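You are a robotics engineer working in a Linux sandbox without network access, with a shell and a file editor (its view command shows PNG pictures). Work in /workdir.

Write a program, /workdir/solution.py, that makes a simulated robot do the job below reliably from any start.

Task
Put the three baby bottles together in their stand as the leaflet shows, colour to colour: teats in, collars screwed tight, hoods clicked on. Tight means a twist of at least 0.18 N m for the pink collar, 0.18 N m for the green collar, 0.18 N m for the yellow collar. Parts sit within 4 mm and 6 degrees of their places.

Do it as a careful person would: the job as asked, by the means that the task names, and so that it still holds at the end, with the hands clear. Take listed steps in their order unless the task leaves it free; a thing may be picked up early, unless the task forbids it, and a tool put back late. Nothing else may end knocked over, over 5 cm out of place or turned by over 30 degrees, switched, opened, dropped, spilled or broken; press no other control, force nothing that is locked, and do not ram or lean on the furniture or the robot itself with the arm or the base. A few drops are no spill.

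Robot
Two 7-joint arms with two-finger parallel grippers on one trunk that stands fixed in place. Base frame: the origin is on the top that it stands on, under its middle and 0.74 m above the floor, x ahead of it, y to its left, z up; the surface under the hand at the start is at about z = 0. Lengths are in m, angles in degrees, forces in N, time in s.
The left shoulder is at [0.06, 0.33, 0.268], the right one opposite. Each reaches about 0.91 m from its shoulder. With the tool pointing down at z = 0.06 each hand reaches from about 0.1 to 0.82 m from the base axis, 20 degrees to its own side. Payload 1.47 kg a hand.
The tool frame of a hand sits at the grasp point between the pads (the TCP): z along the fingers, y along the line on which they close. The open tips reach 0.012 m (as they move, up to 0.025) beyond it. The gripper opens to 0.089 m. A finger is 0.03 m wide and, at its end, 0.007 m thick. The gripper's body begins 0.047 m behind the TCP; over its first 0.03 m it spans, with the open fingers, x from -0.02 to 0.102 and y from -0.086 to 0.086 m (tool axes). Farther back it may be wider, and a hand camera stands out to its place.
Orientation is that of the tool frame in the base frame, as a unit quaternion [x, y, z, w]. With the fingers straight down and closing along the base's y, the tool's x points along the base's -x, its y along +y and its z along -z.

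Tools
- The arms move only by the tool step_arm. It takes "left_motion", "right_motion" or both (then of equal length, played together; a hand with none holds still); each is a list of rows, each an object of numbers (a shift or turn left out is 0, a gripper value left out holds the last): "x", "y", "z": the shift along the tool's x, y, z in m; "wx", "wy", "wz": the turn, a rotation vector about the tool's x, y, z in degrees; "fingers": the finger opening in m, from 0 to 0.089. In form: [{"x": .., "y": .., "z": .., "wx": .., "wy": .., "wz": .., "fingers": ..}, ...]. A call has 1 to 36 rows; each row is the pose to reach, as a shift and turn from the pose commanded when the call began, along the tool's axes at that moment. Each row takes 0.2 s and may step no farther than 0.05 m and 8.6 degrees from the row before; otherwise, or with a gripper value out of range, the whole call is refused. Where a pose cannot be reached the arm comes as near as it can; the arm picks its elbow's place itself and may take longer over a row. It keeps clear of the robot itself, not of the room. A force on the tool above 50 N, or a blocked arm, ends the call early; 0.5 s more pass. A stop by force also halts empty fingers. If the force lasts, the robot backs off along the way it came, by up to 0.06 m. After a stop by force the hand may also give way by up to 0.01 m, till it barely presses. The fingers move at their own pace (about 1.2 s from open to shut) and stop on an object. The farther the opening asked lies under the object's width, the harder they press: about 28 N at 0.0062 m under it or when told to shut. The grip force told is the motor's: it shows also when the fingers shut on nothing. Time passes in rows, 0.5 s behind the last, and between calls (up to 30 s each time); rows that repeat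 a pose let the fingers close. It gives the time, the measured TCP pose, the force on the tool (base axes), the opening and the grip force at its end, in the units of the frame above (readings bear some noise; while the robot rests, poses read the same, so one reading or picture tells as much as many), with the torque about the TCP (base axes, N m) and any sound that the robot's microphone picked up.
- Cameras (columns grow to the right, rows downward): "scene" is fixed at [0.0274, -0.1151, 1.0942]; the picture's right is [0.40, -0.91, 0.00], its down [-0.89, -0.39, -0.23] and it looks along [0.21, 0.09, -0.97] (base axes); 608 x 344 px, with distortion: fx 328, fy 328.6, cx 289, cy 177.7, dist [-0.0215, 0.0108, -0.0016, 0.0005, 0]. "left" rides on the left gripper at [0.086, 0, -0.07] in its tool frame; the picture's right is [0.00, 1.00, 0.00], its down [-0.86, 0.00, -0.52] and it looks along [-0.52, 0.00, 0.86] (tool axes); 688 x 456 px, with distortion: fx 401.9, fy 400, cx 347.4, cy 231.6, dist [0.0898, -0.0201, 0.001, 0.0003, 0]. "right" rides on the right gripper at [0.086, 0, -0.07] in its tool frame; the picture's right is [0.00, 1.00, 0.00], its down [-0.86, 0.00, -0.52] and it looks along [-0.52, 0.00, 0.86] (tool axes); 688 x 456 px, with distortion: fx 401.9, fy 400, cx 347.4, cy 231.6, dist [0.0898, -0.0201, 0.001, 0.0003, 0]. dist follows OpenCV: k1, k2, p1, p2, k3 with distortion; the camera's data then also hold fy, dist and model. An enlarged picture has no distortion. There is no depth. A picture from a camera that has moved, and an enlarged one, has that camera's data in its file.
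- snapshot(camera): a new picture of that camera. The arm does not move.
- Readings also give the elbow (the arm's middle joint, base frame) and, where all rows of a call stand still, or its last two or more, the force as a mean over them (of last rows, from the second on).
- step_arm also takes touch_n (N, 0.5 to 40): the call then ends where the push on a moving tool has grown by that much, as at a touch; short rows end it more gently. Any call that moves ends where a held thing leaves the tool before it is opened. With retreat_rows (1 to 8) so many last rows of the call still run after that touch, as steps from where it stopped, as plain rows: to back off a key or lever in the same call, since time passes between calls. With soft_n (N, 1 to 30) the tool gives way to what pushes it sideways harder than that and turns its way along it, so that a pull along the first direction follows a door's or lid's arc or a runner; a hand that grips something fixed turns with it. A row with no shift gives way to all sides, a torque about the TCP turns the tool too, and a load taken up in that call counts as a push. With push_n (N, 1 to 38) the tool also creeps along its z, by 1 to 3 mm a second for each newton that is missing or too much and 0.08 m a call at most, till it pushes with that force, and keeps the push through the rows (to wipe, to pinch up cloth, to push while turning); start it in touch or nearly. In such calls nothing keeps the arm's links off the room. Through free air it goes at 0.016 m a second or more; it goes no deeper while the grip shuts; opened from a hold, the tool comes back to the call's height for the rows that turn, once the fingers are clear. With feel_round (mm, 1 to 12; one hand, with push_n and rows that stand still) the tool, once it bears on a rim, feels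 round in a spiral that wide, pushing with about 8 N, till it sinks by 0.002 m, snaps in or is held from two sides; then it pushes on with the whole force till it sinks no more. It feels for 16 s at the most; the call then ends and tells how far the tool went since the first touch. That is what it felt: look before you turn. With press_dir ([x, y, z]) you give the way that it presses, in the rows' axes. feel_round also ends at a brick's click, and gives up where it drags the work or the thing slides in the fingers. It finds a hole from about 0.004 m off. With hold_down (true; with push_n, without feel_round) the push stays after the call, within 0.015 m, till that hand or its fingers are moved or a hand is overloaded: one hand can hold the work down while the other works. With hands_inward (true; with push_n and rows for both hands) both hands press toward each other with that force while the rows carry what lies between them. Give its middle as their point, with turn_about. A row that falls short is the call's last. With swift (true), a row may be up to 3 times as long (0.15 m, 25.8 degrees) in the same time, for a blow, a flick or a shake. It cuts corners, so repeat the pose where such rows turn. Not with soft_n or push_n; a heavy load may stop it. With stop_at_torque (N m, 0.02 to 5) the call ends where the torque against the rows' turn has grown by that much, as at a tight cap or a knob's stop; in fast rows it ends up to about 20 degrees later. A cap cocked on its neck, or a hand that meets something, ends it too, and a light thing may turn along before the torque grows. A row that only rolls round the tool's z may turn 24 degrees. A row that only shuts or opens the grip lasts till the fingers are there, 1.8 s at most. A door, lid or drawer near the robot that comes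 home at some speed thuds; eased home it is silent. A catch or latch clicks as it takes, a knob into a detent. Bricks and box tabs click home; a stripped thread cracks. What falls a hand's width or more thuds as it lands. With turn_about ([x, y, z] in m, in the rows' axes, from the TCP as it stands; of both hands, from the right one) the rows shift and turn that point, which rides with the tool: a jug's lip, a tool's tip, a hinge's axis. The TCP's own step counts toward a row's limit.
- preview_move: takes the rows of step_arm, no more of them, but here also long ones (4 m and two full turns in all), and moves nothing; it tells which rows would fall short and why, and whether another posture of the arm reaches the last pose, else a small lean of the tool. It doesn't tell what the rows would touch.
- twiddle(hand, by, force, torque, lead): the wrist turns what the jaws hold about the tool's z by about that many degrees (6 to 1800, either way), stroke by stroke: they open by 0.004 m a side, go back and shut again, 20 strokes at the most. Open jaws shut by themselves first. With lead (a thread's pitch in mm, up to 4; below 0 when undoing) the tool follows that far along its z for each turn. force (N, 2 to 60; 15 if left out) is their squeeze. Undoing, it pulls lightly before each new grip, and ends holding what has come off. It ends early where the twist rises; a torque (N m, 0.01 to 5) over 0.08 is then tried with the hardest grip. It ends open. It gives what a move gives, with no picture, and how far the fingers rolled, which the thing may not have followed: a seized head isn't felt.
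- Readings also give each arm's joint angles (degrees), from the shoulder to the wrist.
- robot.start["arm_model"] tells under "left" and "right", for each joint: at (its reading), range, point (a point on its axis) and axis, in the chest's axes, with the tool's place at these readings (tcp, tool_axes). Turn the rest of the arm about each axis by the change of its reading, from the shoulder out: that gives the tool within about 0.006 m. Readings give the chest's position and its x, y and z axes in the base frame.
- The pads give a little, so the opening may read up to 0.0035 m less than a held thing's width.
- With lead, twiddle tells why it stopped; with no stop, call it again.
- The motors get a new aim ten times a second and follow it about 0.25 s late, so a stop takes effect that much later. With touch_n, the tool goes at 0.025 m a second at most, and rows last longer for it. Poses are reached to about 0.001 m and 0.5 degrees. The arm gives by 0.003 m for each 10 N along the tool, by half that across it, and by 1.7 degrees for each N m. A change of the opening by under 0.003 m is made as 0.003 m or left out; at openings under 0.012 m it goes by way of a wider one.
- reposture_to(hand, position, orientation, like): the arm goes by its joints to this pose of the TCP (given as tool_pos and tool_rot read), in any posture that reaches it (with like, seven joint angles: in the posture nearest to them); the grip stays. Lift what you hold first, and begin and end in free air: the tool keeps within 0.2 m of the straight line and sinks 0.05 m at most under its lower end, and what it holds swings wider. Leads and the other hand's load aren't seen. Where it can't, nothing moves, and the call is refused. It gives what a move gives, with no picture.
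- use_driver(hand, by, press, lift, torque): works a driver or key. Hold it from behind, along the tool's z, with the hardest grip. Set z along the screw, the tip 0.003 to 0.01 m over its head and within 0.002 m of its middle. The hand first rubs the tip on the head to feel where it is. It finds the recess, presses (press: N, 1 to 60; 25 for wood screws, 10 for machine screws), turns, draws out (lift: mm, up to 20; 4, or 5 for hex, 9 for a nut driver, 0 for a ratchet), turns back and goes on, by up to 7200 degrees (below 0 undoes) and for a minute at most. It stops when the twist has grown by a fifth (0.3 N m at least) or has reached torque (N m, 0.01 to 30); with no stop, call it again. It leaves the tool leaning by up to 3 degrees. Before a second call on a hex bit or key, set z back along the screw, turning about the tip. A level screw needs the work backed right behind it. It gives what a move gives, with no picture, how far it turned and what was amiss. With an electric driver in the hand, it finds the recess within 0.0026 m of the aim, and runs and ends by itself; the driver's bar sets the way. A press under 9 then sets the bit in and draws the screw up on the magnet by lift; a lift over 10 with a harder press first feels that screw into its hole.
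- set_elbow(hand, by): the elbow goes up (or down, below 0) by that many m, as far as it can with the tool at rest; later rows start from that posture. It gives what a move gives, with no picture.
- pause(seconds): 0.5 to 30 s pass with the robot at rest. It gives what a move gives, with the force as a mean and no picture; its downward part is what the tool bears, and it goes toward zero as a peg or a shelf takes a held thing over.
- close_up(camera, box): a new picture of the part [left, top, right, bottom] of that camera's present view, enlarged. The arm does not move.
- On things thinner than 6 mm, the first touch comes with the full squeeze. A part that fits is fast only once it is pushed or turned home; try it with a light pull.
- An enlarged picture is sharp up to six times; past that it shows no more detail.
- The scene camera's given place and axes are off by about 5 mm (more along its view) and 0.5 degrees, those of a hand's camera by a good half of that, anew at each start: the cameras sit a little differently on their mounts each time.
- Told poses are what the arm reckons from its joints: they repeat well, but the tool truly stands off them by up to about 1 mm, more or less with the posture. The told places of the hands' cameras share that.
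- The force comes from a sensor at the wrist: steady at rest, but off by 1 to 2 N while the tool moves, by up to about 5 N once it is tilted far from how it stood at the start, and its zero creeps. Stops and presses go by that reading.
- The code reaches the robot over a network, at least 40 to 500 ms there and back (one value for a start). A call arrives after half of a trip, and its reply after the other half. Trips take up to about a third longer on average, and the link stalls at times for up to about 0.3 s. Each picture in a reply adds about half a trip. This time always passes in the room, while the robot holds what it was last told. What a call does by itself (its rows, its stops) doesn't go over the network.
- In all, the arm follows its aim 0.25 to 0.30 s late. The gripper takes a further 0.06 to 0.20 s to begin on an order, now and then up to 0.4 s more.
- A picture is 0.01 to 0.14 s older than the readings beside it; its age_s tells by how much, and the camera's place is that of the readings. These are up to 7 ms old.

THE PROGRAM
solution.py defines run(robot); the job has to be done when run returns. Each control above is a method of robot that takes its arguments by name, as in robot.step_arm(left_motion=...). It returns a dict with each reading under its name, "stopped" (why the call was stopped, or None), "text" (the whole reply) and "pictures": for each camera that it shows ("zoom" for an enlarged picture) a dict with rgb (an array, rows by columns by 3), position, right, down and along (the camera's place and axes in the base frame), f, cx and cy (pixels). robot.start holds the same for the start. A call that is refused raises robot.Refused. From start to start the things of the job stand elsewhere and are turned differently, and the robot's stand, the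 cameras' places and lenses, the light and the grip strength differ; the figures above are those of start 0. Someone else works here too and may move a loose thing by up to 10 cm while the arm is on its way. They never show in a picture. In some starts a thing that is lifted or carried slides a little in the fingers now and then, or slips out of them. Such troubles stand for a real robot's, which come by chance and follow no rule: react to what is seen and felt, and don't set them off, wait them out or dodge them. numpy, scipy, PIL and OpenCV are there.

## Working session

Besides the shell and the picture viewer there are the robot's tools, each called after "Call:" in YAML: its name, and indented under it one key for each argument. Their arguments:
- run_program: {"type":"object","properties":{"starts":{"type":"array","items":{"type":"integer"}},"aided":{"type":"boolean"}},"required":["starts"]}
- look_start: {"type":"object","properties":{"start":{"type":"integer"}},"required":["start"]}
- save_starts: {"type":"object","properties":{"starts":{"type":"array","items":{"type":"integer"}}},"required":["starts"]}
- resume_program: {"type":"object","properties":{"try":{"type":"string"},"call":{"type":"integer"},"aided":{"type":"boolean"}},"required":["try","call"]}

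Start 0 reads:
time: 0.0
left_tool_pos: [0.427, 0.1787, 0.2742]
left_tool_rot: [0.0, 1.0, 0.0, 0.0]
left_contact_force: [0.0, 0.0, 0.0]
left_ft_torque: [0.0, 0.0, 0.0]
left_opening: 0.0888
left_finger_force: 0.1
left_joint angles: [38.9, -16.1, -14.7, 125.3, -4.3, 70.3, -153.9]
left_elbow: [0.043, 0.3608, 0.5641]
right_tool_pos: [0.423, -0.1874, 0.3051]
right_tool_rot: [0.001, 1.0, -0.002, 0.0]
right_contact_force: [0.0, 0.0, 0.0]
right_ft_torque: [0.0, 0.0, 0.0]
right_opening: 0.0888
right_finger_force: 0.1
right_joint angles: [82.6, -29.1, -49.0, 120.8, -22.0, 80.1, -138.5]
right_elbow: [0.0849, -0.4472, 0.5411]
chest position: [0.0001, 0.0, 0.268]
chest axes: [[1.0, -0.0002, 0.0], [0.0002, 1.0, 0.0], [0.0, 0.0, 1.0]]
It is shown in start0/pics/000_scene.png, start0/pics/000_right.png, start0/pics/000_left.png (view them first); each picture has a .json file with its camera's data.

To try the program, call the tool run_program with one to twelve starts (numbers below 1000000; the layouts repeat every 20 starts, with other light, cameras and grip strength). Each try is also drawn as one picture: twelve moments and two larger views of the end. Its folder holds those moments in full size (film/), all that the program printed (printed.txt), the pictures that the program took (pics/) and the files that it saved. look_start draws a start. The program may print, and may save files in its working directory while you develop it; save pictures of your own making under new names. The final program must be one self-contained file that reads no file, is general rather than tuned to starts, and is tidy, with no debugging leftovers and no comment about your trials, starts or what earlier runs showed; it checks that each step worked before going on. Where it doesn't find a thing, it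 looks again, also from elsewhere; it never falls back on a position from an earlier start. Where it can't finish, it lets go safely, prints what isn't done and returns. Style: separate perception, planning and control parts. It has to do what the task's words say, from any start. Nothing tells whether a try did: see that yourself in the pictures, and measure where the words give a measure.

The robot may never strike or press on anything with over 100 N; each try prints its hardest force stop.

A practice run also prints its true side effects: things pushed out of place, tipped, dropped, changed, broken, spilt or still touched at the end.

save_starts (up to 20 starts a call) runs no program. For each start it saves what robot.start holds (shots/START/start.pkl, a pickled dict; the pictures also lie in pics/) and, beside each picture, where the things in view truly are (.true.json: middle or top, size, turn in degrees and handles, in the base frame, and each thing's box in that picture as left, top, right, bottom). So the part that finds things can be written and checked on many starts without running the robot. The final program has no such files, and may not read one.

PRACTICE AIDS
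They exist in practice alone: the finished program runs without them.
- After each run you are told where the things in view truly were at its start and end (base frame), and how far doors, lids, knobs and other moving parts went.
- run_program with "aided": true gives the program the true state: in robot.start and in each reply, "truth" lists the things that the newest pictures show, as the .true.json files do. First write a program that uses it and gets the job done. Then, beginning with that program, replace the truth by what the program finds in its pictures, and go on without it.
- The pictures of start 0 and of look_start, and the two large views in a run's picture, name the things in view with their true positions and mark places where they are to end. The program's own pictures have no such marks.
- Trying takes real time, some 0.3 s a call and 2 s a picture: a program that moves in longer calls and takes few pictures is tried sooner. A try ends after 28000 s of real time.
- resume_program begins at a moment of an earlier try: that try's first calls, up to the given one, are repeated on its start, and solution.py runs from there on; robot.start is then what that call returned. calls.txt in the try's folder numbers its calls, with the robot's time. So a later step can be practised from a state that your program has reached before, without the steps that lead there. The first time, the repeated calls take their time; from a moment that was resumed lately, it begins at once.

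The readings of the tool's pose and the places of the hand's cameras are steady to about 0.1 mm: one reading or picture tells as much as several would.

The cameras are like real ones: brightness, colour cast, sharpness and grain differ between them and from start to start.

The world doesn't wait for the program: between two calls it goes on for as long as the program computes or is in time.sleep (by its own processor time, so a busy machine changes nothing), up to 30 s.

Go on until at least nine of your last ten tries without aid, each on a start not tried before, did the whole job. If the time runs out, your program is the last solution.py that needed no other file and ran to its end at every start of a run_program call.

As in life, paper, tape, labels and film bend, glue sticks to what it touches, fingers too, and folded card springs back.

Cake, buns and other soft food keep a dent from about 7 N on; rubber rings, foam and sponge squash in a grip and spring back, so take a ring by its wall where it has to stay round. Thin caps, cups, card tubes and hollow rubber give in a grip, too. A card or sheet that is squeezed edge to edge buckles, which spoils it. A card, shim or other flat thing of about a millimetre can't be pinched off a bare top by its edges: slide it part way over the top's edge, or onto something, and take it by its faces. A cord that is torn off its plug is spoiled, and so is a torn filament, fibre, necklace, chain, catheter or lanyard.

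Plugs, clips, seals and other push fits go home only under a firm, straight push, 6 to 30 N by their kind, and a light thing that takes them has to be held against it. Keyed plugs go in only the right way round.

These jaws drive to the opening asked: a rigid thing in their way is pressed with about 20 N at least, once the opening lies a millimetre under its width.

```bash
cd /workdir; ls -laR . | head -50; nproc; free -g; python3 -c "import cv2, numpy, scipy; print(cv2.__version__, numpy.__version__, scipy.__version__)"; pip list 2>/dev/null
```

```text
.:
total 16
drwxr-xr-x  4 agent agent 4096 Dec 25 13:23 .
drwxr-xr-x 22 root  root  4096 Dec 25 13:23 ..
drwxr-xr-x  2 agent agent 4096 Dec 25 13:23 pics
drwxr-xr-x  3 agent agent 4096 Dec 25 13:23 start0

./pics:
total 8
drwxr-xr-x 2 agent agent 4096 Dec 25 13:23 .
drwxr-xr-x 4 agent agent 4096 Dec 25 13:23 ..

./start0:
total 12
drwxr-xr-x 3 agent agent 4096 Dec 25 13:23 .
drwxr-xr-x 4 agent agent 4096 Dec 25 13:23 ..
drwxr-xr-x 2 agent agent 4096 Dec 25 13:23 pics

./start0/pics:
total 1116
drwxr-xr-x 2 agent agent   4096 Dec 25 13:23 .
drwxr-xr-x 3 agent agent   4096 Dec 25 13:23 ..
-rw-r--r-- 1 agent agent    272 Jan  1  1970 000_left.json
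-rw-r--r-- 1 agent agent 394101 Jan  1  1970 000_left.png
-rw-r--r-- 1 agent agent    273 Jan  1  1970 000_right.json
-rw-r--r-- 1 agent agent 392034 Jan  1  1970 000_right.png
-rw-r--r-- 1 agent agent    277 Jan  1  1970 000_scene.json
-rw-r--r-- 1 agent agent 330011 Jan  1  1970 000_scene.png
2
               total        used        free      shared  buff/cache   available
Mem:               3           0           3           0           0           3
Swap:              0           0           0
4.12.0 2.3.5 1.16.1
```

View /workdir/start0/pics/000_scene.png

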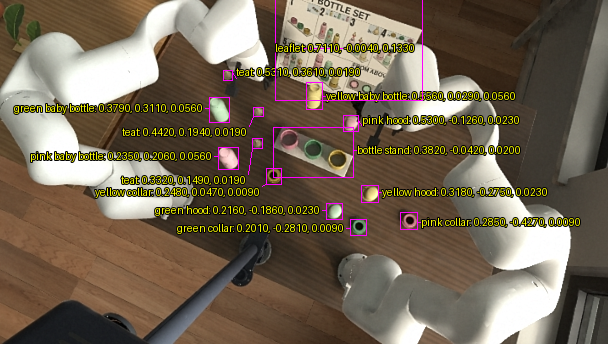

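View /workdir/start0/pics/000_right.png

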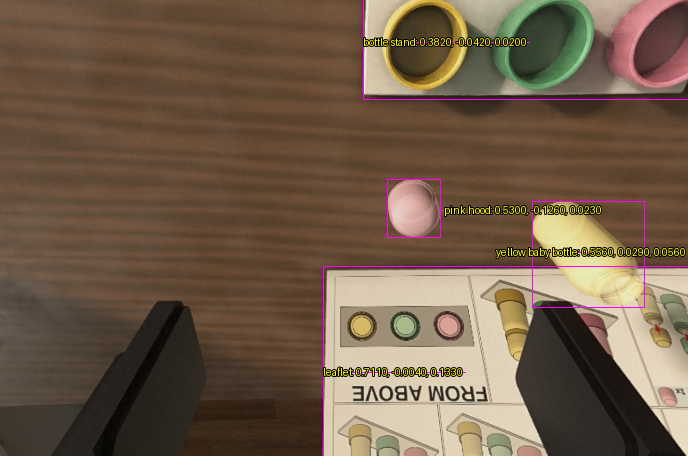

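View /workdir/start0/pics/000_left.png

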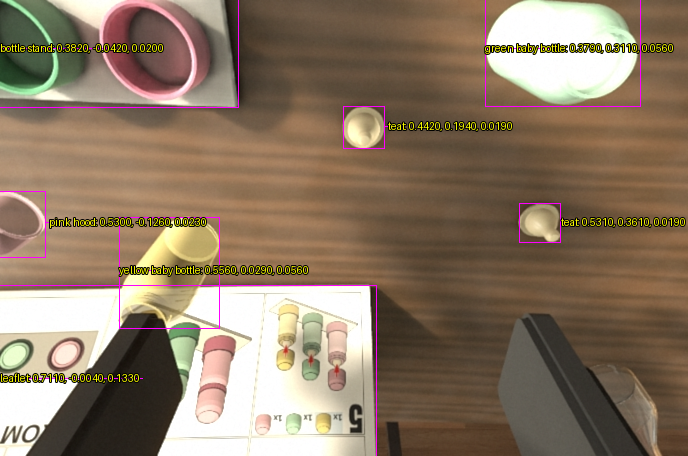

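Call:
save_starts:
  starts: [0,1,2,3,4,5,6,7,8,9,10,11,12,13,14,15,16,17,18,19]

```text
shots/0: start.pkl, pics/000_scene.true.json, pics/000_right.true.json, pics/000_left.true.json
shots/1: start.pkl, pics/000_scene.true.json, pics/000_right.true.json, pics/000_left.true.json
shots/2: start.pkl, pics/000_scene.true.json, pics/000_right.true.json, pics/000_left.true.json
shots/3: start.pkl, pics/000_scene.true.json, pics/000_right.true.json, pics/000_left.true.json
shots/4: start.pkl, pics/000_scene.true.json, pics/000_right.true.json, pics/000_left.true.json
shots/5: start.pkl, pics/000_scene.true.json, pics/000_right.true.json, pics/000_left.true.json
shots/6: start.pkl, pics/000_scene.true.json, pics/000_right.true.json, pics/000_left.true.json
shots/7: start.pkl, pics/000_scene.true.json, pics/000_right.true.json, pics/000_left.true.json
shots/8: start.pkl, pics/000_scene.true.json, pics/000_right.true.json, pics/000_left.true.json
shots/9: start.pkl, pics/000_scene.true.json, pics/000_right.true.json, pics/000_left.true.json
shots/10: start.pkl, pics/000_scene.true.json, pics/000_right.true.json, pics/000_left.true.json
shots/11: start.pkl, pics/000_scene.true.json, pics/000_right.true.json, pics/000_left.true.json
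shots/12: start.pkl, pics/000_scene.true.json, pics/000_right.true.json, pics/000_left.true.json
shots/13: start.pkl, pics/000_scene.true.json, pics/000_right.true.json, pics/000_left.true.json
shots/14: start.pkl, pics/000_scene.true.json, pics/000_right.true.json, pics/000_left.true.json
shots/15: start.pkl, pics/000_scene.true.json, pics/000_right.true.json, pics/000_left.true.json
shots/16: start.pkl, pics/000_scene.true.json, pics/000_right.true.json, pics/000_left.true.json
shots/17: start.pkl, pics/000_scene.true.json, pics/000_right.true.json, pics/000_left.true.json
shots/18: start.pkl, pics/000_scene.true.json, pics/000_right.true.json, pics/000_left.true.json
shots/19: start.pkl, pics/000_scene.true.json, pics/000_right.true.json, pics/000_left.true.json
```

```bash
cd /workdir; cat start0/pics/*.json; ls -R shots | head -40; python3 --version; pip list 2>/dev/null; which gcc g++ cc
```

```text
{"position": [0.3406, 0.179, 0.3438], "right": [-0.0004, 1.0, -0.0008], "down": [0.8558, 0.0007, 0.5174], "along": [0.5174, -0.0005, -0.8558], "f": 401.9, "cx": 347.4, "cy": 231.6, "fy": 400.0, "dist": [0.0898, -0.0201, 0.001, 0.0003, 0], "model": "radial", "age_s": 0.09}{"position": [0.3365, -0.1876, 0.375], "right": [0.0008, 1.0, -0.0034], "down": [0.8561, 0.0012, 0.5169], "along": [0.5169, -0.0033, -0.8561], "f": 401.9, "cx": 347.4, "cy": 231.6, "fy": 400.0, "dist": [0.0898, -0.0201, 0.001, 0.0003, 0], "model": "radial", "age_s": 0.114}{"position": [0.0274, -0.1151, 1.0942], "right": [0.4042, -0.9147, 0.0], "down": [-0.8897, -0.3932, -0.232], "along": [0.2122, 0.0938, -0.9727], "f": 328.0, "cx": 289.0, "cy": 177.7, "fy": 328.6, "dist": [-0.0215, 0.0108, -0.0016, 0.0005, 0], "model": "radial", "age_s": 0.108}shots:
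0
1
10
11
12
13
14
15
16
17
18
19
2
3
4
5
6
7
8
9

shots/0:
pics
start.pkl

shots/0/pics:
000_left.json
000_left.png
000_left.true.json
000_right.json
000_right.png
000_right.true.json
000_scene.json
000_scene.png
000_scene.true.json

shots/1:
pics
start.pkl
Python 3.13.15which: no gcc in (/usr/local/sbin:/usr/local/bin:/usr/sbin:/usr/bin:/sbin:/bin)
which: no g++ in (/usr/local/sbin:/usr/local/bin:/usr/sbin:/usr/bin:/sbin:/bin)
which: no cc in (/usr/local/sbin:/usr/local/bin:/usr/sbin:/usr/bin:/sbin:/bin)
```

```bash
cd /workdir; cat shots/0/pics/000_scene.true.json; echo; python3 -c "
import pickle,pprint
s=pickle.load(open('shots/0/start.pkl','rb'))
for k,v in s.items():
    if k=='pictures':
        for c,p in v.items():
            print(c,{a:(b.shape if a=='rgb' else b) for a,b in p.items()})
    else: print(k, ':', v)
"; python3 -c "
import sys,pkgutil
print([m.name for m in pkgutil.iter_modules() if 'site-packages' in str(m.module_finder)])"
```

```text
{"time_s": 0.0, "things": [{"name": "bottle stand", "centre": [0.382, -0.042, 0.02], "size": [0.27, 0.084, 0.04], "yaw": -91.0, "tilt": 0, "foot_top_z": [0.0, 0.04], "box": [273, 127, 353, 177]}, {"name": "pink baby bottle", "centre": [0.235, 0.206, 0.056], "size": [0.052, 0.052, 0.112], "yaw": -88.0, "tilt": 0, "foot_top_z": [0.0, 0.112], "box": [218, 147, 238, 169]}, {"name": "teat", "centre": [0.531, 0.361, 0.019], "size": [0.034, 0.034, 0.038], "yaw": 77.0, "tilt": 0, "foot_top_z": [0.0, 0.038], "box": [223, 70, 232, 80]}, {"name": "green baby bottle", "centre": [0.379, 0.311, 0.056], "size": [0.052, 0.052, 0.112], "yaw": -175.0, "tilt": 0, "foot_top_z": [0.0, 0.112], "box": [209, 97, 229, 122]}, {"name": "teat", "centre": [0.442, 0.194, 0.019], "size": [0.034, 0.034, 0.038], "yaw": -152.0, "tilt": 0, "foot_top_z":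 [0.0, 0.038], "box": [253, 107, 263, 116]}, {"name": "yellow baby bottle", "centre": [0.556, 0.029, 0.056], "size": [0.052, 0.052, 0.112], "yaw": 120.0, "tilt": 0, "foot_top_z": [0.0, 0.112], "box": [306, 82, 322, 109]}, {"name": "teat", "centre": [0.332, 0.149, 0.019], "size": [0.034, 0.034, 0.038], "yaw": 33.0, "tilt": 0, "foot_top_z": [0.0, 0.038], "box": [252, 138, 262, 148]}, {"name": "pink collar", "centre": [0.285, -0.427, 0.009], "size": [0.049, 0.049, 0.017], "yaw": -132.0, "tilt": 0, "foot_top_z": [0.0, 0.017], "box": [400, 212, 417, 229]}, {"name": "pink hood", "centre": [0.53, -0.126, 0.023], "size": [0.048, 0.048, 0.045], "yaw": 146.0, "tilt": 0, "foot_top_z": [0.0, 0.045], "box": [343, 115, 358, 131]}, {"name": "green collar", "centre": [0.201, -0.281, 0.009], "size": [0.049, 0.049, 0.017], "yaw": -172.0, "tilt": 0, "foot_top_z": [0.0, 0.017], "box": [350, 219, 366, 235]}, {"name": "green hood", "centre": [0.216, -0.186, 0.023], "size": [0.048, 0.048, 0.045], "yaw": -163.0, "tilt": 0, "foot_top_z": [0.0, 0.045], "box": [326, 203, 342, 219]}, {"name": "yellow collar", "centre": [0.248, 0.047, 0.009], "size": [0.049, 0.049, 0.017], "yaw": 124.0, "tilt": 0, "foot_top_z": [0.0, 0.017], "box": [266, 168, 281, 184]}, {"name": "yellow hood", "centre": [0.318, -0.275, 0.023], "size": [0.048, 0.048, 0.045], "yaw": 10.0, "tilt": 0, "foot_top_z": [0.0, 0.045], "box": [361, 185, 378, 202]}, {"name": "leaflet", "centre": [0.711, -0.004, 0.133], "size": [0.42, 0.193, 0.265], "yaw": -89.0, "tilt": 0, "foot_top_z": [0.0, 0.265], "box": [275, -6, 422, 100]}]}
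stopped : None
text : time: 0.0
left_tool_pos: [0.427, 0.1787, 0.2742]
left_tool_rot: [0.0, 1.0, 0.0, 0.0]
left_contact_force: [0.0, 0.0, 0.0]
left_ft_torque: [0.0, 0.0, 0.0]
left_opening: 0.0888
left_finger_force: 0.1
left_joint angles: [38.9, -16.1, -14.7, 125.3, -4.3, 70.3, -153.9]
left_elbow: [0.043, 0.3608, 0.5641]
right_tool_pos: [0.423, -0.1874, 0.3051]
right_tool_rot: [0.001, 1.0, -0.002, 0.0]
right_contact_force: [0.0, 0.0, 0.0]
right_ft_torque: [0.0, 0.0, 0.0]
right_opening: 0.0888
right_finger_force: 0.1
right_joint angles: [82.6, -29.1, -49.0, 120.8, -22.0, 80.1, -138.5]
right_elbow: [0.0849, -0.4472, 0.5411]
chest position: [0.0001, 0.0, 0.268]
chest axes: [[1.0, -0.0002, 0.0], [0.0002, 1.0, 0.0], [0.0, 0.0, 1.0]]
time : 0.0
left_tool_pos : [0.427, 0.1787, 0.2742]
left_tool_rot : [0.0, 1.0, 0.0, 0.0]
left_contact_force : [0.0, 0.0, 0.0]
left_ft_torque : [0.0, 0.0, 0.0]
left_opening : 0.0888
left_finger_force : 0.1
left_joint angles : [38.9, -16.1, -14.7, 125.3, -4.3, 70.3, -153.9]
left_elbow : [0.043, 0.3608, 0.5641]
right_tool_pos : [0.423, -0.1874, 0.3051]
right_tool_rot : [0.001, 1.0, -0.002, 0.0]
right_contact_force : [0.0, 0.0, 0.0]
right_ft_torque : [0.0, 0.0, 0.0]
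right_opening : 0.0888
right_finger_force : 0.1
right_joint angles : [82.6, -29.1, -49.0, 120.8, -22.0, 80.1, -138.5]
right_elbow : [0.0849, -0.4472, 0.5411]
chest position : [0.0001, 0.0, 0.268]
chest axes : [[1.0, -0.0002, 0.0], [0.0002, 1.0, 0.0], [0.0, 0.0, 1.0]]
scene {'position': array([ 0.0274, -0.1151,  1.0942]), 'right': array([ 0.4042, -0.9147,  0.    ]), 'down': array([-0.8897, -0.3932, -0.232 ]), 'along': array([ 0.2122,  0.0938, -0.9727]), 'f': 328.0, 'cx': 289.0, 'cy': 177.7, 'fy': 328.6, 'dist': array([-0.0215,  0.0108, -0.0016,  0.0005,  0.    ]), 'model': 'radial', 'age_s': 0.108, 'rgb': (344, 608, 3)}
right {'position': array([ 0.3365, -0.1876,  0.375 ]), 'right': array([ 8.0e-04,  1.0e+00, -3.4e-03]), 'down': array([0.8561, 0.0012, 0.5169]), 'along': array([ 0.5169, -0.0033, -0.8561]), 'f': 401.9, 'cx': 347.4, 'cy': 231.6, 'fy': 400.0, 'dist': array([ 0.0898, -0.0201,  0.001 ,  0.0003,  0.    ]), 'model': 'radial', 'age_s': 0.114, 'rgb': (456, 688, 3)}
left {'position': array([0.3406, 0.179 , 0.3438]), 'right': array([-4.e-04,  1.e+00, -8.e-04]), 'down': array([8.558e-01, 7.000e-04, 5.174e-01]), 'along': array([ 5.174e-01, -5.000e-04, -8.558e-01]), 'f': 401.9, 'cx': 347.4, 'cy': 231.6, 'fy': 400.0, 'dist': array([ 0.0898, -0.0201,  0.001 ,  0.0003,  0.    ]), 'model': 'radial', 'age_s': 0.09, 'rgb': (456, 688, 3)}
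arm_model : {'left': {'at': [38.88, -16.06, -14.74, 125.28, -4.28, 70.31, -153.87], 'range': [[-175.0, 175.0], [-116.0, 118.0], [-175.0, 175.0], [-3.0, 181.0], [-175.0, 175.0], [-95.0, 178.0], [-175.0, 175.0]], 'point': [[0.06, 0.33, 0.0], [0.06, 0.33, 0.0], [-0.0031, 0.3809, 0.2816], [0.0433, 0.3606, 0.2956], [0.3587, 0.2123, 0.2531], [0.3587, 0.2123, 0.2531], [0.427, 0.1788, 0.1561]], 'axis': [[0.0, 0.0, -1.0], [0.6277, 0.7785, 0.0], [0.2153, -0.1736, -0.961], [0.4167, 0.9063, -0.0704], [-0.8453, 0.4148, 0.3367], [0.4405, 0.8978, -0.0001], [-0.0001, 0.0002, 1.0]], 'slides': [False, False, False, False, False, False, False], 'tcp': [0.427, 0.1788, 0.0063], 'tool_axes': [[-1.0, 0.0, -0.0001], [0.0, 1.0, -0.0002], [0.0001, -0.0002, -1.0]]}, 'right': {'at': [82.57, -29.13, -49.03, 120.81, -22.01, 80.14, -138.5], 'range': [[-175.0, 175.0], [-116.0, 118.0], [-175.0, 175.0], [-3.0, 181.0], [-175.0, 175.0], [-95.0, 178.0], [-175.0, 175.0]], 'point': [[0.06, -0.33, 0.0], [0.06, -0.33, 0.0], [0.0416, -0.4714, 0.256], [0.0848, -0.4467, 0.2727], [0.3663, -0.2372, 0.2842], [0.3663, -0.2372, 0.2842], [0.4233, -0.1871, 0.187]], 'axis': [[0.0, 0.0, 1.0], [-0.9916, 0.1293, 0.0], [-0.0629, -0.4826, 0.8736], [-0.5649, 0.7388, 0.3675], [0.7389, 0.6512, -0.1733], [-0.6614, 0.75, -0.0017], [-0.0005, -0.0027, -1.0]], 'slides': [False, False, False, False, False, False, False], 'tcp': [0.4232, -0.1875, 0.0372], 'tool_axes': [[-1.0, 0.0016, 0.0005], [0.0016, 1.0, -0.0027], [-0.0005, -0.0027, -1.0]]}}
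['OpenGL', 'PIL', 'absl', 'etils', 'fsspec', 'glfw', 'importlib_resources', 'mujoco', 'numpy', 'scipy', 'typing_extensions', 'zipp']
```

```bash
cd /workdir; mkdir -p tmp; cat > tools_view.py <<'E'
import cv2, numpy as np, sys
def montage(files, cols, out, scale=1.0):
    ims=[cv2.imread(f) if isinstance(f,str) else f for f in files]
    h=max(i.shape[0] for i in ims); w=max(i.shape[1] for i in ims)
    rows=(len(ims)+cols-1)//cols
    M=np.zeros((rows*h,cols*w,3),np.uint8)
    for k,i in enumerate(ims):
        M[(k//cols)*h:(k//cols)*h+i.shape[0],(k%cols)*w:(k%cols)*w+i.shape[1]]=i
    if scale!=1: M=cv2.resize(M,None,fx=scale,fy=scale,interpolation=cv2.INTER_AREA if scale<1 else cv2.INTER_CUBIC)
    cv2.imwrite(out,M)
if __name__=='__main__':
    montage(sys.argv[4:],int(sys.argv[2]),sys.argv[1],float(sys.argv[3]))
E
python3 tools_view.py tmp/a.png 3 1 $(for i in $(seq 0 11); do echo shots/$i/pics/000_scene.png; done)
python3 tools_view.py tmp/b.png 3 1 $(for i in $(seq 12 19); do echo shots/$i/pics/000_scene.png; done)
python3 - <<'E'
import json
for i in range(20):
    T={}
    t=json.load(open(f'/workdir/shots/{i}/pics/000_scene.true.json'))['things']
    print(i, len(t))
    for a in t:
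        print('   ',a['name'],a['centre'],a['size'],a['yaw'],a['tilt']) if (i<2 or a['name'] in('bottle stand','leaflet','pink baby bottle','pink collar','pink hood') or not any(w in a['name'] for w in ['teat','collar','hood','baby'])) else None
E
```

```text
0 14
    bottle stand [0.382, -0.042, 0.02] [0.27, 0.084, 0.04] -91.0 0
    pink baby bottle [0.235, 0.206, 0.056] [0.052, 0.052, 0.112] -88.0 0
    teat [0.531, 0.361, 0.019] [0.034, 0.034, 0.038] 77.0 0
    green baby bottle [0.379, 0.311, 0.056] [0.052, 0.052, 0.112] -175.0 0
    teat [0.442, 0.194, 0.019] [0.034, 0.034, 0.038] -152.0 0
    yellow baby bottle [0.556, 0.029, 0.056] [0.052, 0.052, 0.112] 120.0 0
    teat [0.332, 0.149, 0.019] [0.034, 0.034, 0.038] 33.0 0
    pink collar [0.285, -0.427, 0.009] [0.049, 0.049, 0.017] -132.0 0
    pink hood [0.53, -0.126, 0.023] [0.048, 0.048, 0.045] 146.0 0
    green collar [0.201, -0.281, 0.009] [0.049, 0.049, 0.017] -172.0 0
    green hood [0.216, -0.186, 0.023] [0.048, 0.048, 0.045] -163.0 0
    yellow collar [0.248, 0.047, 0.009] [0.049, 0.049, 0.017] 124.0 0
    yellow hood [0.318, -0.275, 0.023] [0.048, 0.048, 0.045] 10.0 0
    leaflet [0.711, -0.004, 0.133] [0.42, 0.193, 0.265] -89.0 0
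1 14
    bottle stand [0.413, -0.158, 0.02] [0.27, 0.084, 0.04] -90.0 0
    pink baby bottle [0.523, 0.098, 0.056] [0.052, 0.052, 0.112] 92.0 0
    teat [0.476, 0.175, 0.019] [0.034, 0.034, 0.038] 46.0 0
    green baby bottle [0.217, -0.17, 0.056] [0.052, 0.052, 0.112] -134.0 0
    teat [0.18, 0.019, 0.019] [0.034, 0.034, 0.038] 102.0 0
    yellow baby bottle [0.39, 0.185, 0.056] [0.052, 0.052, 0.112] -127.0 0
    teat [0.427, 0.317, 0.019] [0.034, 0.034, 0.038] 98.0 0
    pink collar [0.508, -0.394, 0.009] [0.049, 0.049, 0.017] 131.0 0
    pink hood [0.309, -0.135, 0.023] [0.048, 0.048, 0.045] 120.0 0
    green collar [0.261, -0.413, 0.009] [0.049, 0.049, 0.017] 42.0 0
    green hood [0.521, -0.217, 0.023] [0.048, 0.048, 0.045] 4.0 0
    yellow collar [0.492, -0.608, 0.009] [0.049, 0.049, 0.017] 142.0 0
    yellow hood [0.403, -0.353, 0.023] [0.048, 0.048, 0.045] -104.0 0
    leaflet [0.688, -0.206, 0.133] [0.42, 0.193, 0.265] -82.0 0
2 13
    bottle stand [0.37, 0.158, 0.02] [0.27, 0.084, 0.04] -27.0 0
    pink collar [0.119, 0.037, 0.009] [0.049, 0.049, 0.017] -151.0 0
    pink hood [0.303, -0.138, 0.023] [0.048, 0.048, 0.045] 138.0 0
    leaflet [0.635, 0.161, 0.133] [0.42, 0.193, 0.265] -92.0 0
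    bud vase [0.66, 0.69, 0.075] [0.069, 0.069, 0.15] -90.0 0
3 14
    bottle stand [0.365, 0.131, 0.02] [0.27, 0.084, 0.04] -90.0 0
    pink baby bottle [0.467, 0.199, 0.056] [0.052, 0.052, 0.112] -160.0 0
    pink collar [0.265, 0.245, 0.009] [0.049, 0.049, 0.017] -148.0 0
    pink hood [0.114, -0.1, 0.023] [0.048, 0.048, 0.045] -153.0 0
    leaflet [0.646, 0.077, 0.133] [0.42, 0.193, 0.265] -99.0 0
4 14
    bottle stand [0.403, 0.089, 0.02] [0.27, 0.084, 0.04] -80.0 0
    pink baby bottle [0.225, 0.089, 0.056] [0.052, 0.052, 0.112] 152.0 0
    pink collar [0.485, -0.297, 0.009] [0.049, 0.049, 0.017] -87.0 0
    pink hood [0.396, -0.128, 0.023] [0.048, 0.048, 0.045] -27.0 0
    leaflet [0.732, 0.078, 0.133] [0.42, 0.193, 0.265] -93.0 0
5 13
    bottle stand [0.444, 0.024, 0.02] [0.27, 0.084, 0.04] -8.0 0
    pink baby bottle [0.338, 0.42, 0.056] [0.052, 0.052, 0.112] 4.0 0
    pink collar [0.35, -0.211, 0.009] [0.049, 0.049, 0.017] 113.0 0
    pink hood [0.267, -0.102, 0.023] [0.048, 0.048, 0.045] -49.0 0
6 14
    bottle stand [0.37, 0.0, 0.02] [0.27, 0.084, 0.04] -90.0 0
    pink baby bottle [0.477, 0.176, 0.056] [0.052, 0.052, 0.112] 50.0 0
    pink collar [0.169, -0.029, 0.009] [0.049, 0.049, 0.017] 90.0 0
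    pink hood [0.269, -0.06, 0.023] [0.048, 0.048, 0.045] 166.0 0
    leaflet [0.646, -0.07, 0.133] [0.42, 0.193, 0.265] -90.0 0
7 14
    bottle stand [0.408, 0.152, 0.02] [0.27, 0.084, 0.04] -91.0 0
    pink baby bottle [0.567, 0.386, 0.056] [0.052, 0.052, 0.112] -120.0 0
    pink collar [0.251, -0.044, 0.009] [0.049, 0.049, 0.017] 42.0 0
    pink hood [0.315, 0.176, 0.023] [0.048, 0.048, 0.045] -21.0 0
    leaflet [0.739, 0.094, 0.133] [0.42, 0.193, 0.265] -88.0 0
8 14
    bottle stand [0.458, 0.05, 0.02] [0.27, 0.084, 0.04] 108.0 0
    pink baby bottle [0.282, 0.108, 0.056] [0.052, 0.052, 0.112] -69.0 0
    pink collar [0.197, -0.4, 0.009] [0.049, 0.049, 0.017] 119.0 0
    pink hood [0.474, -0.23, 0.023] [0.048, 0.048, 0.045] 71.0 0
    leaflet [0.72, -0.102, 0.133] [0.42, 0.193, 0.265] -85.0 0
9 13
    bottle stand [0.463, -0.09, 0.02] [0.27, 0.084, 0.04] 61.0 0
    pink baby bottle [0.562, 0.205, 0.056] [0.052, 0.052, 0.112] -171.0 0
    pink collar [0.575, -0.287, 0.009] [0.049, 0.049, 0.017] 11.0 0
    pink hood [0.282, -0.111, 0.023] [0.048, 0.048, 0.045] 42.0 0
    leaflet [0.722, -0.105, 0.133] [0.42, 0.193, 0.265] -90.0 0
10 14
    bottle stand [0.459, 0.079, 0.02] [0.27, 0.084, 0.04] -174.0 0
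    pink baby bottle [0.297, 0.193, 0.056] [0.052, 0.052, 0.112] -97.0 0
    pink collar [0.278, -0.143, 0.009] [0.049, 0.049, 0.017] -72.0 0
    pink hood [0.182, -0.009, 0.023] [0.048, 0.048, 0.045] -174.0 0
    leaflet [0.753, 0.154, 0.133] [0.42, 0.193, 0.265] -90.0 0
11 13
    bottle stand [0.478, -0.144, 0.02] [0.27, 0.084, 0.04] -180.0 0
    pink baby bottle [0.442, 0.052, 0.056] [0.052, 0.052, 0.112] 80.0 0
    pink collar [0.393, -0.318, 0.009] [0.049, 0.049, 0.017] 89.0 0
    pink hood [0.406, -0.046, 0.023] [0.048, 0.048, 0.045] -151.0 0
    leaflet [0.742, -0.052, 0.133] [0.42, 0.193, 0.265] -89.0 0
12 15
    bottle stand [0.409, 0.18, 0.02] [0.27, 0.084, 0.04] 8.0 0
    pink baby bottle [0.565, 0.296, 0.056] [0.052, 0.052, 0.112] 100.0 0
    pink collar [0.138, 0.159, 0.009] [0.049, 0.049, 0.017] -33.0 0
    pink hood [0.296, 0.035, 0.023] [0.048, 0.048, 0.045] 109.0 0
    leaflet [0.67, -0.017, 0.133] [0.42, 0.193, 0.265] -92.0 0
    bud vase [0.76, 0.64, 0.075] [0.069, 0.069, 0.15] -90.0 0
13 13
    bottle stand [0.474, -0.312, 0.02] [0.27, 0.084, 0.04] 85.0 0
    pink baby bottle [0.329, 0.044, 0.056] [0.052, 0.052, 0.112] -107.0 0
    pink collar [0.258, -0.048, 0.009] [0.049, 0.049, 0.017] -80.0 0
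    pink hood [0.386, -0.033, 0.023] [0.048, 0.048, 0.045] -178.0 0
    leaflet [0.692, 0.007, 0.133] [0.42, 0.193, 0.265] -87.0 0
14 14
    bottle stand [0.428, -0.033, 0.02] [0.27, 0.084, 0.04] -98.0 0
    pink baby bottle [0.199, 0.02, 0.056] [0.052, 0.052, 0.112] 150.0 0
    pink collar [0.448, -0.513, 0.009] [0.049, 0.049, 0.017] 61.0 0
    pink hood [0.344, -0.507, 0.023] [0.048, 0.048, 0.045] -70.0 0
    leaflet [0.728, 0.023, 0.133] [0.42, 0.193, 0.265] -89.0 0
15 14
    bottle stand [0.37, 0.1, 0.02] [0.27, 0.084, 0.04] -90.0 0
    pink baby bottle [0.234, 0.434, 0.056] [0.052, 0.052, 0.112] 123.0 0
    pink collar [0.214, -0.301, 0.009] [0.049, 0.049, 0.017] -100.0 0
    pink hood [0.488, 0.01, 0.023] [0.048, 0.048, 0.045] -14.0 0
    leaflet [0.656, 0.076, 0.133] [0.42, 0.193, 0.265] -84.0 0
16 12
    bottle stand [0.368, -0.018, 0.02] [0.27, 0.084, 0.04] 83.0 0
    pink baby bottle [0.141, -0.017, 0.056] [0.052, 0.052, 0.112] -104.0 0
    pink collar [0.238, -0.025, 0.009] [0.049, 0.049, 0.017] -27.0 0
    leaflet [0.588, -0.003, 0.133] [0.42, 0.193, 0.265] -85.0 0
17 13
    bottle stand [0.362, -0.271, 0.02] [0.27, 0.084, 0.04] -167.0 0
    pink baby bottle [0.147, -0.053, 0.056] [0.052, 0.052, 0.112] 25.0 0
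    pink collar [0.253, -0.535, 0.009] [0.049, 0.049, 0.017] -68.0 0
    pink hood [0.239, -0.05, 0.023] [0.048, 0.048, 0.045] -111.0 0
    leaflet [0.718, -0.16, 0.133] [0.42, 0.193, 0.265] -91.0 0
18 14
    bottle stand [0.474, -0.029, 0.02] [0.27, 0.084, 0.04] -178.0 0
    pink baby bottle [0.25, 0.301, 0.056] [0.052, 0.052, 0.112] -96.0 0
    pink collar [0.244, 0.002, 0.009] [0.049, 0.049, 0.017] -42.0 0
    pink hood [0.316, -0.441, 0.023] [0.048, 0.048, 0.045] -178.0 0
    leaflet [0.73, -0.015, 0.133] [0.42, 0.193, 0.265] -91.0 0
19 14
    bottle stand [0.219, -0.01, 0.02] [0.27, 0.084, 0.04] -160.0 0
    pink baby bottle [0.519, -0.013, 0.056] [0.052, 0.052, 0.112] -176.0 0
    pink collar [0.253, -0.278, 0.009] [0.049, 0.049, 0.017] -158.0 0
    pink hood [0.357, -0.392, 0.023] [0.048, 0.048, 0.045] -141.0 0
    leaflet [0.699, 0.06, 0.133] [0.42, 0.193, 0.265] -91.0 0
```

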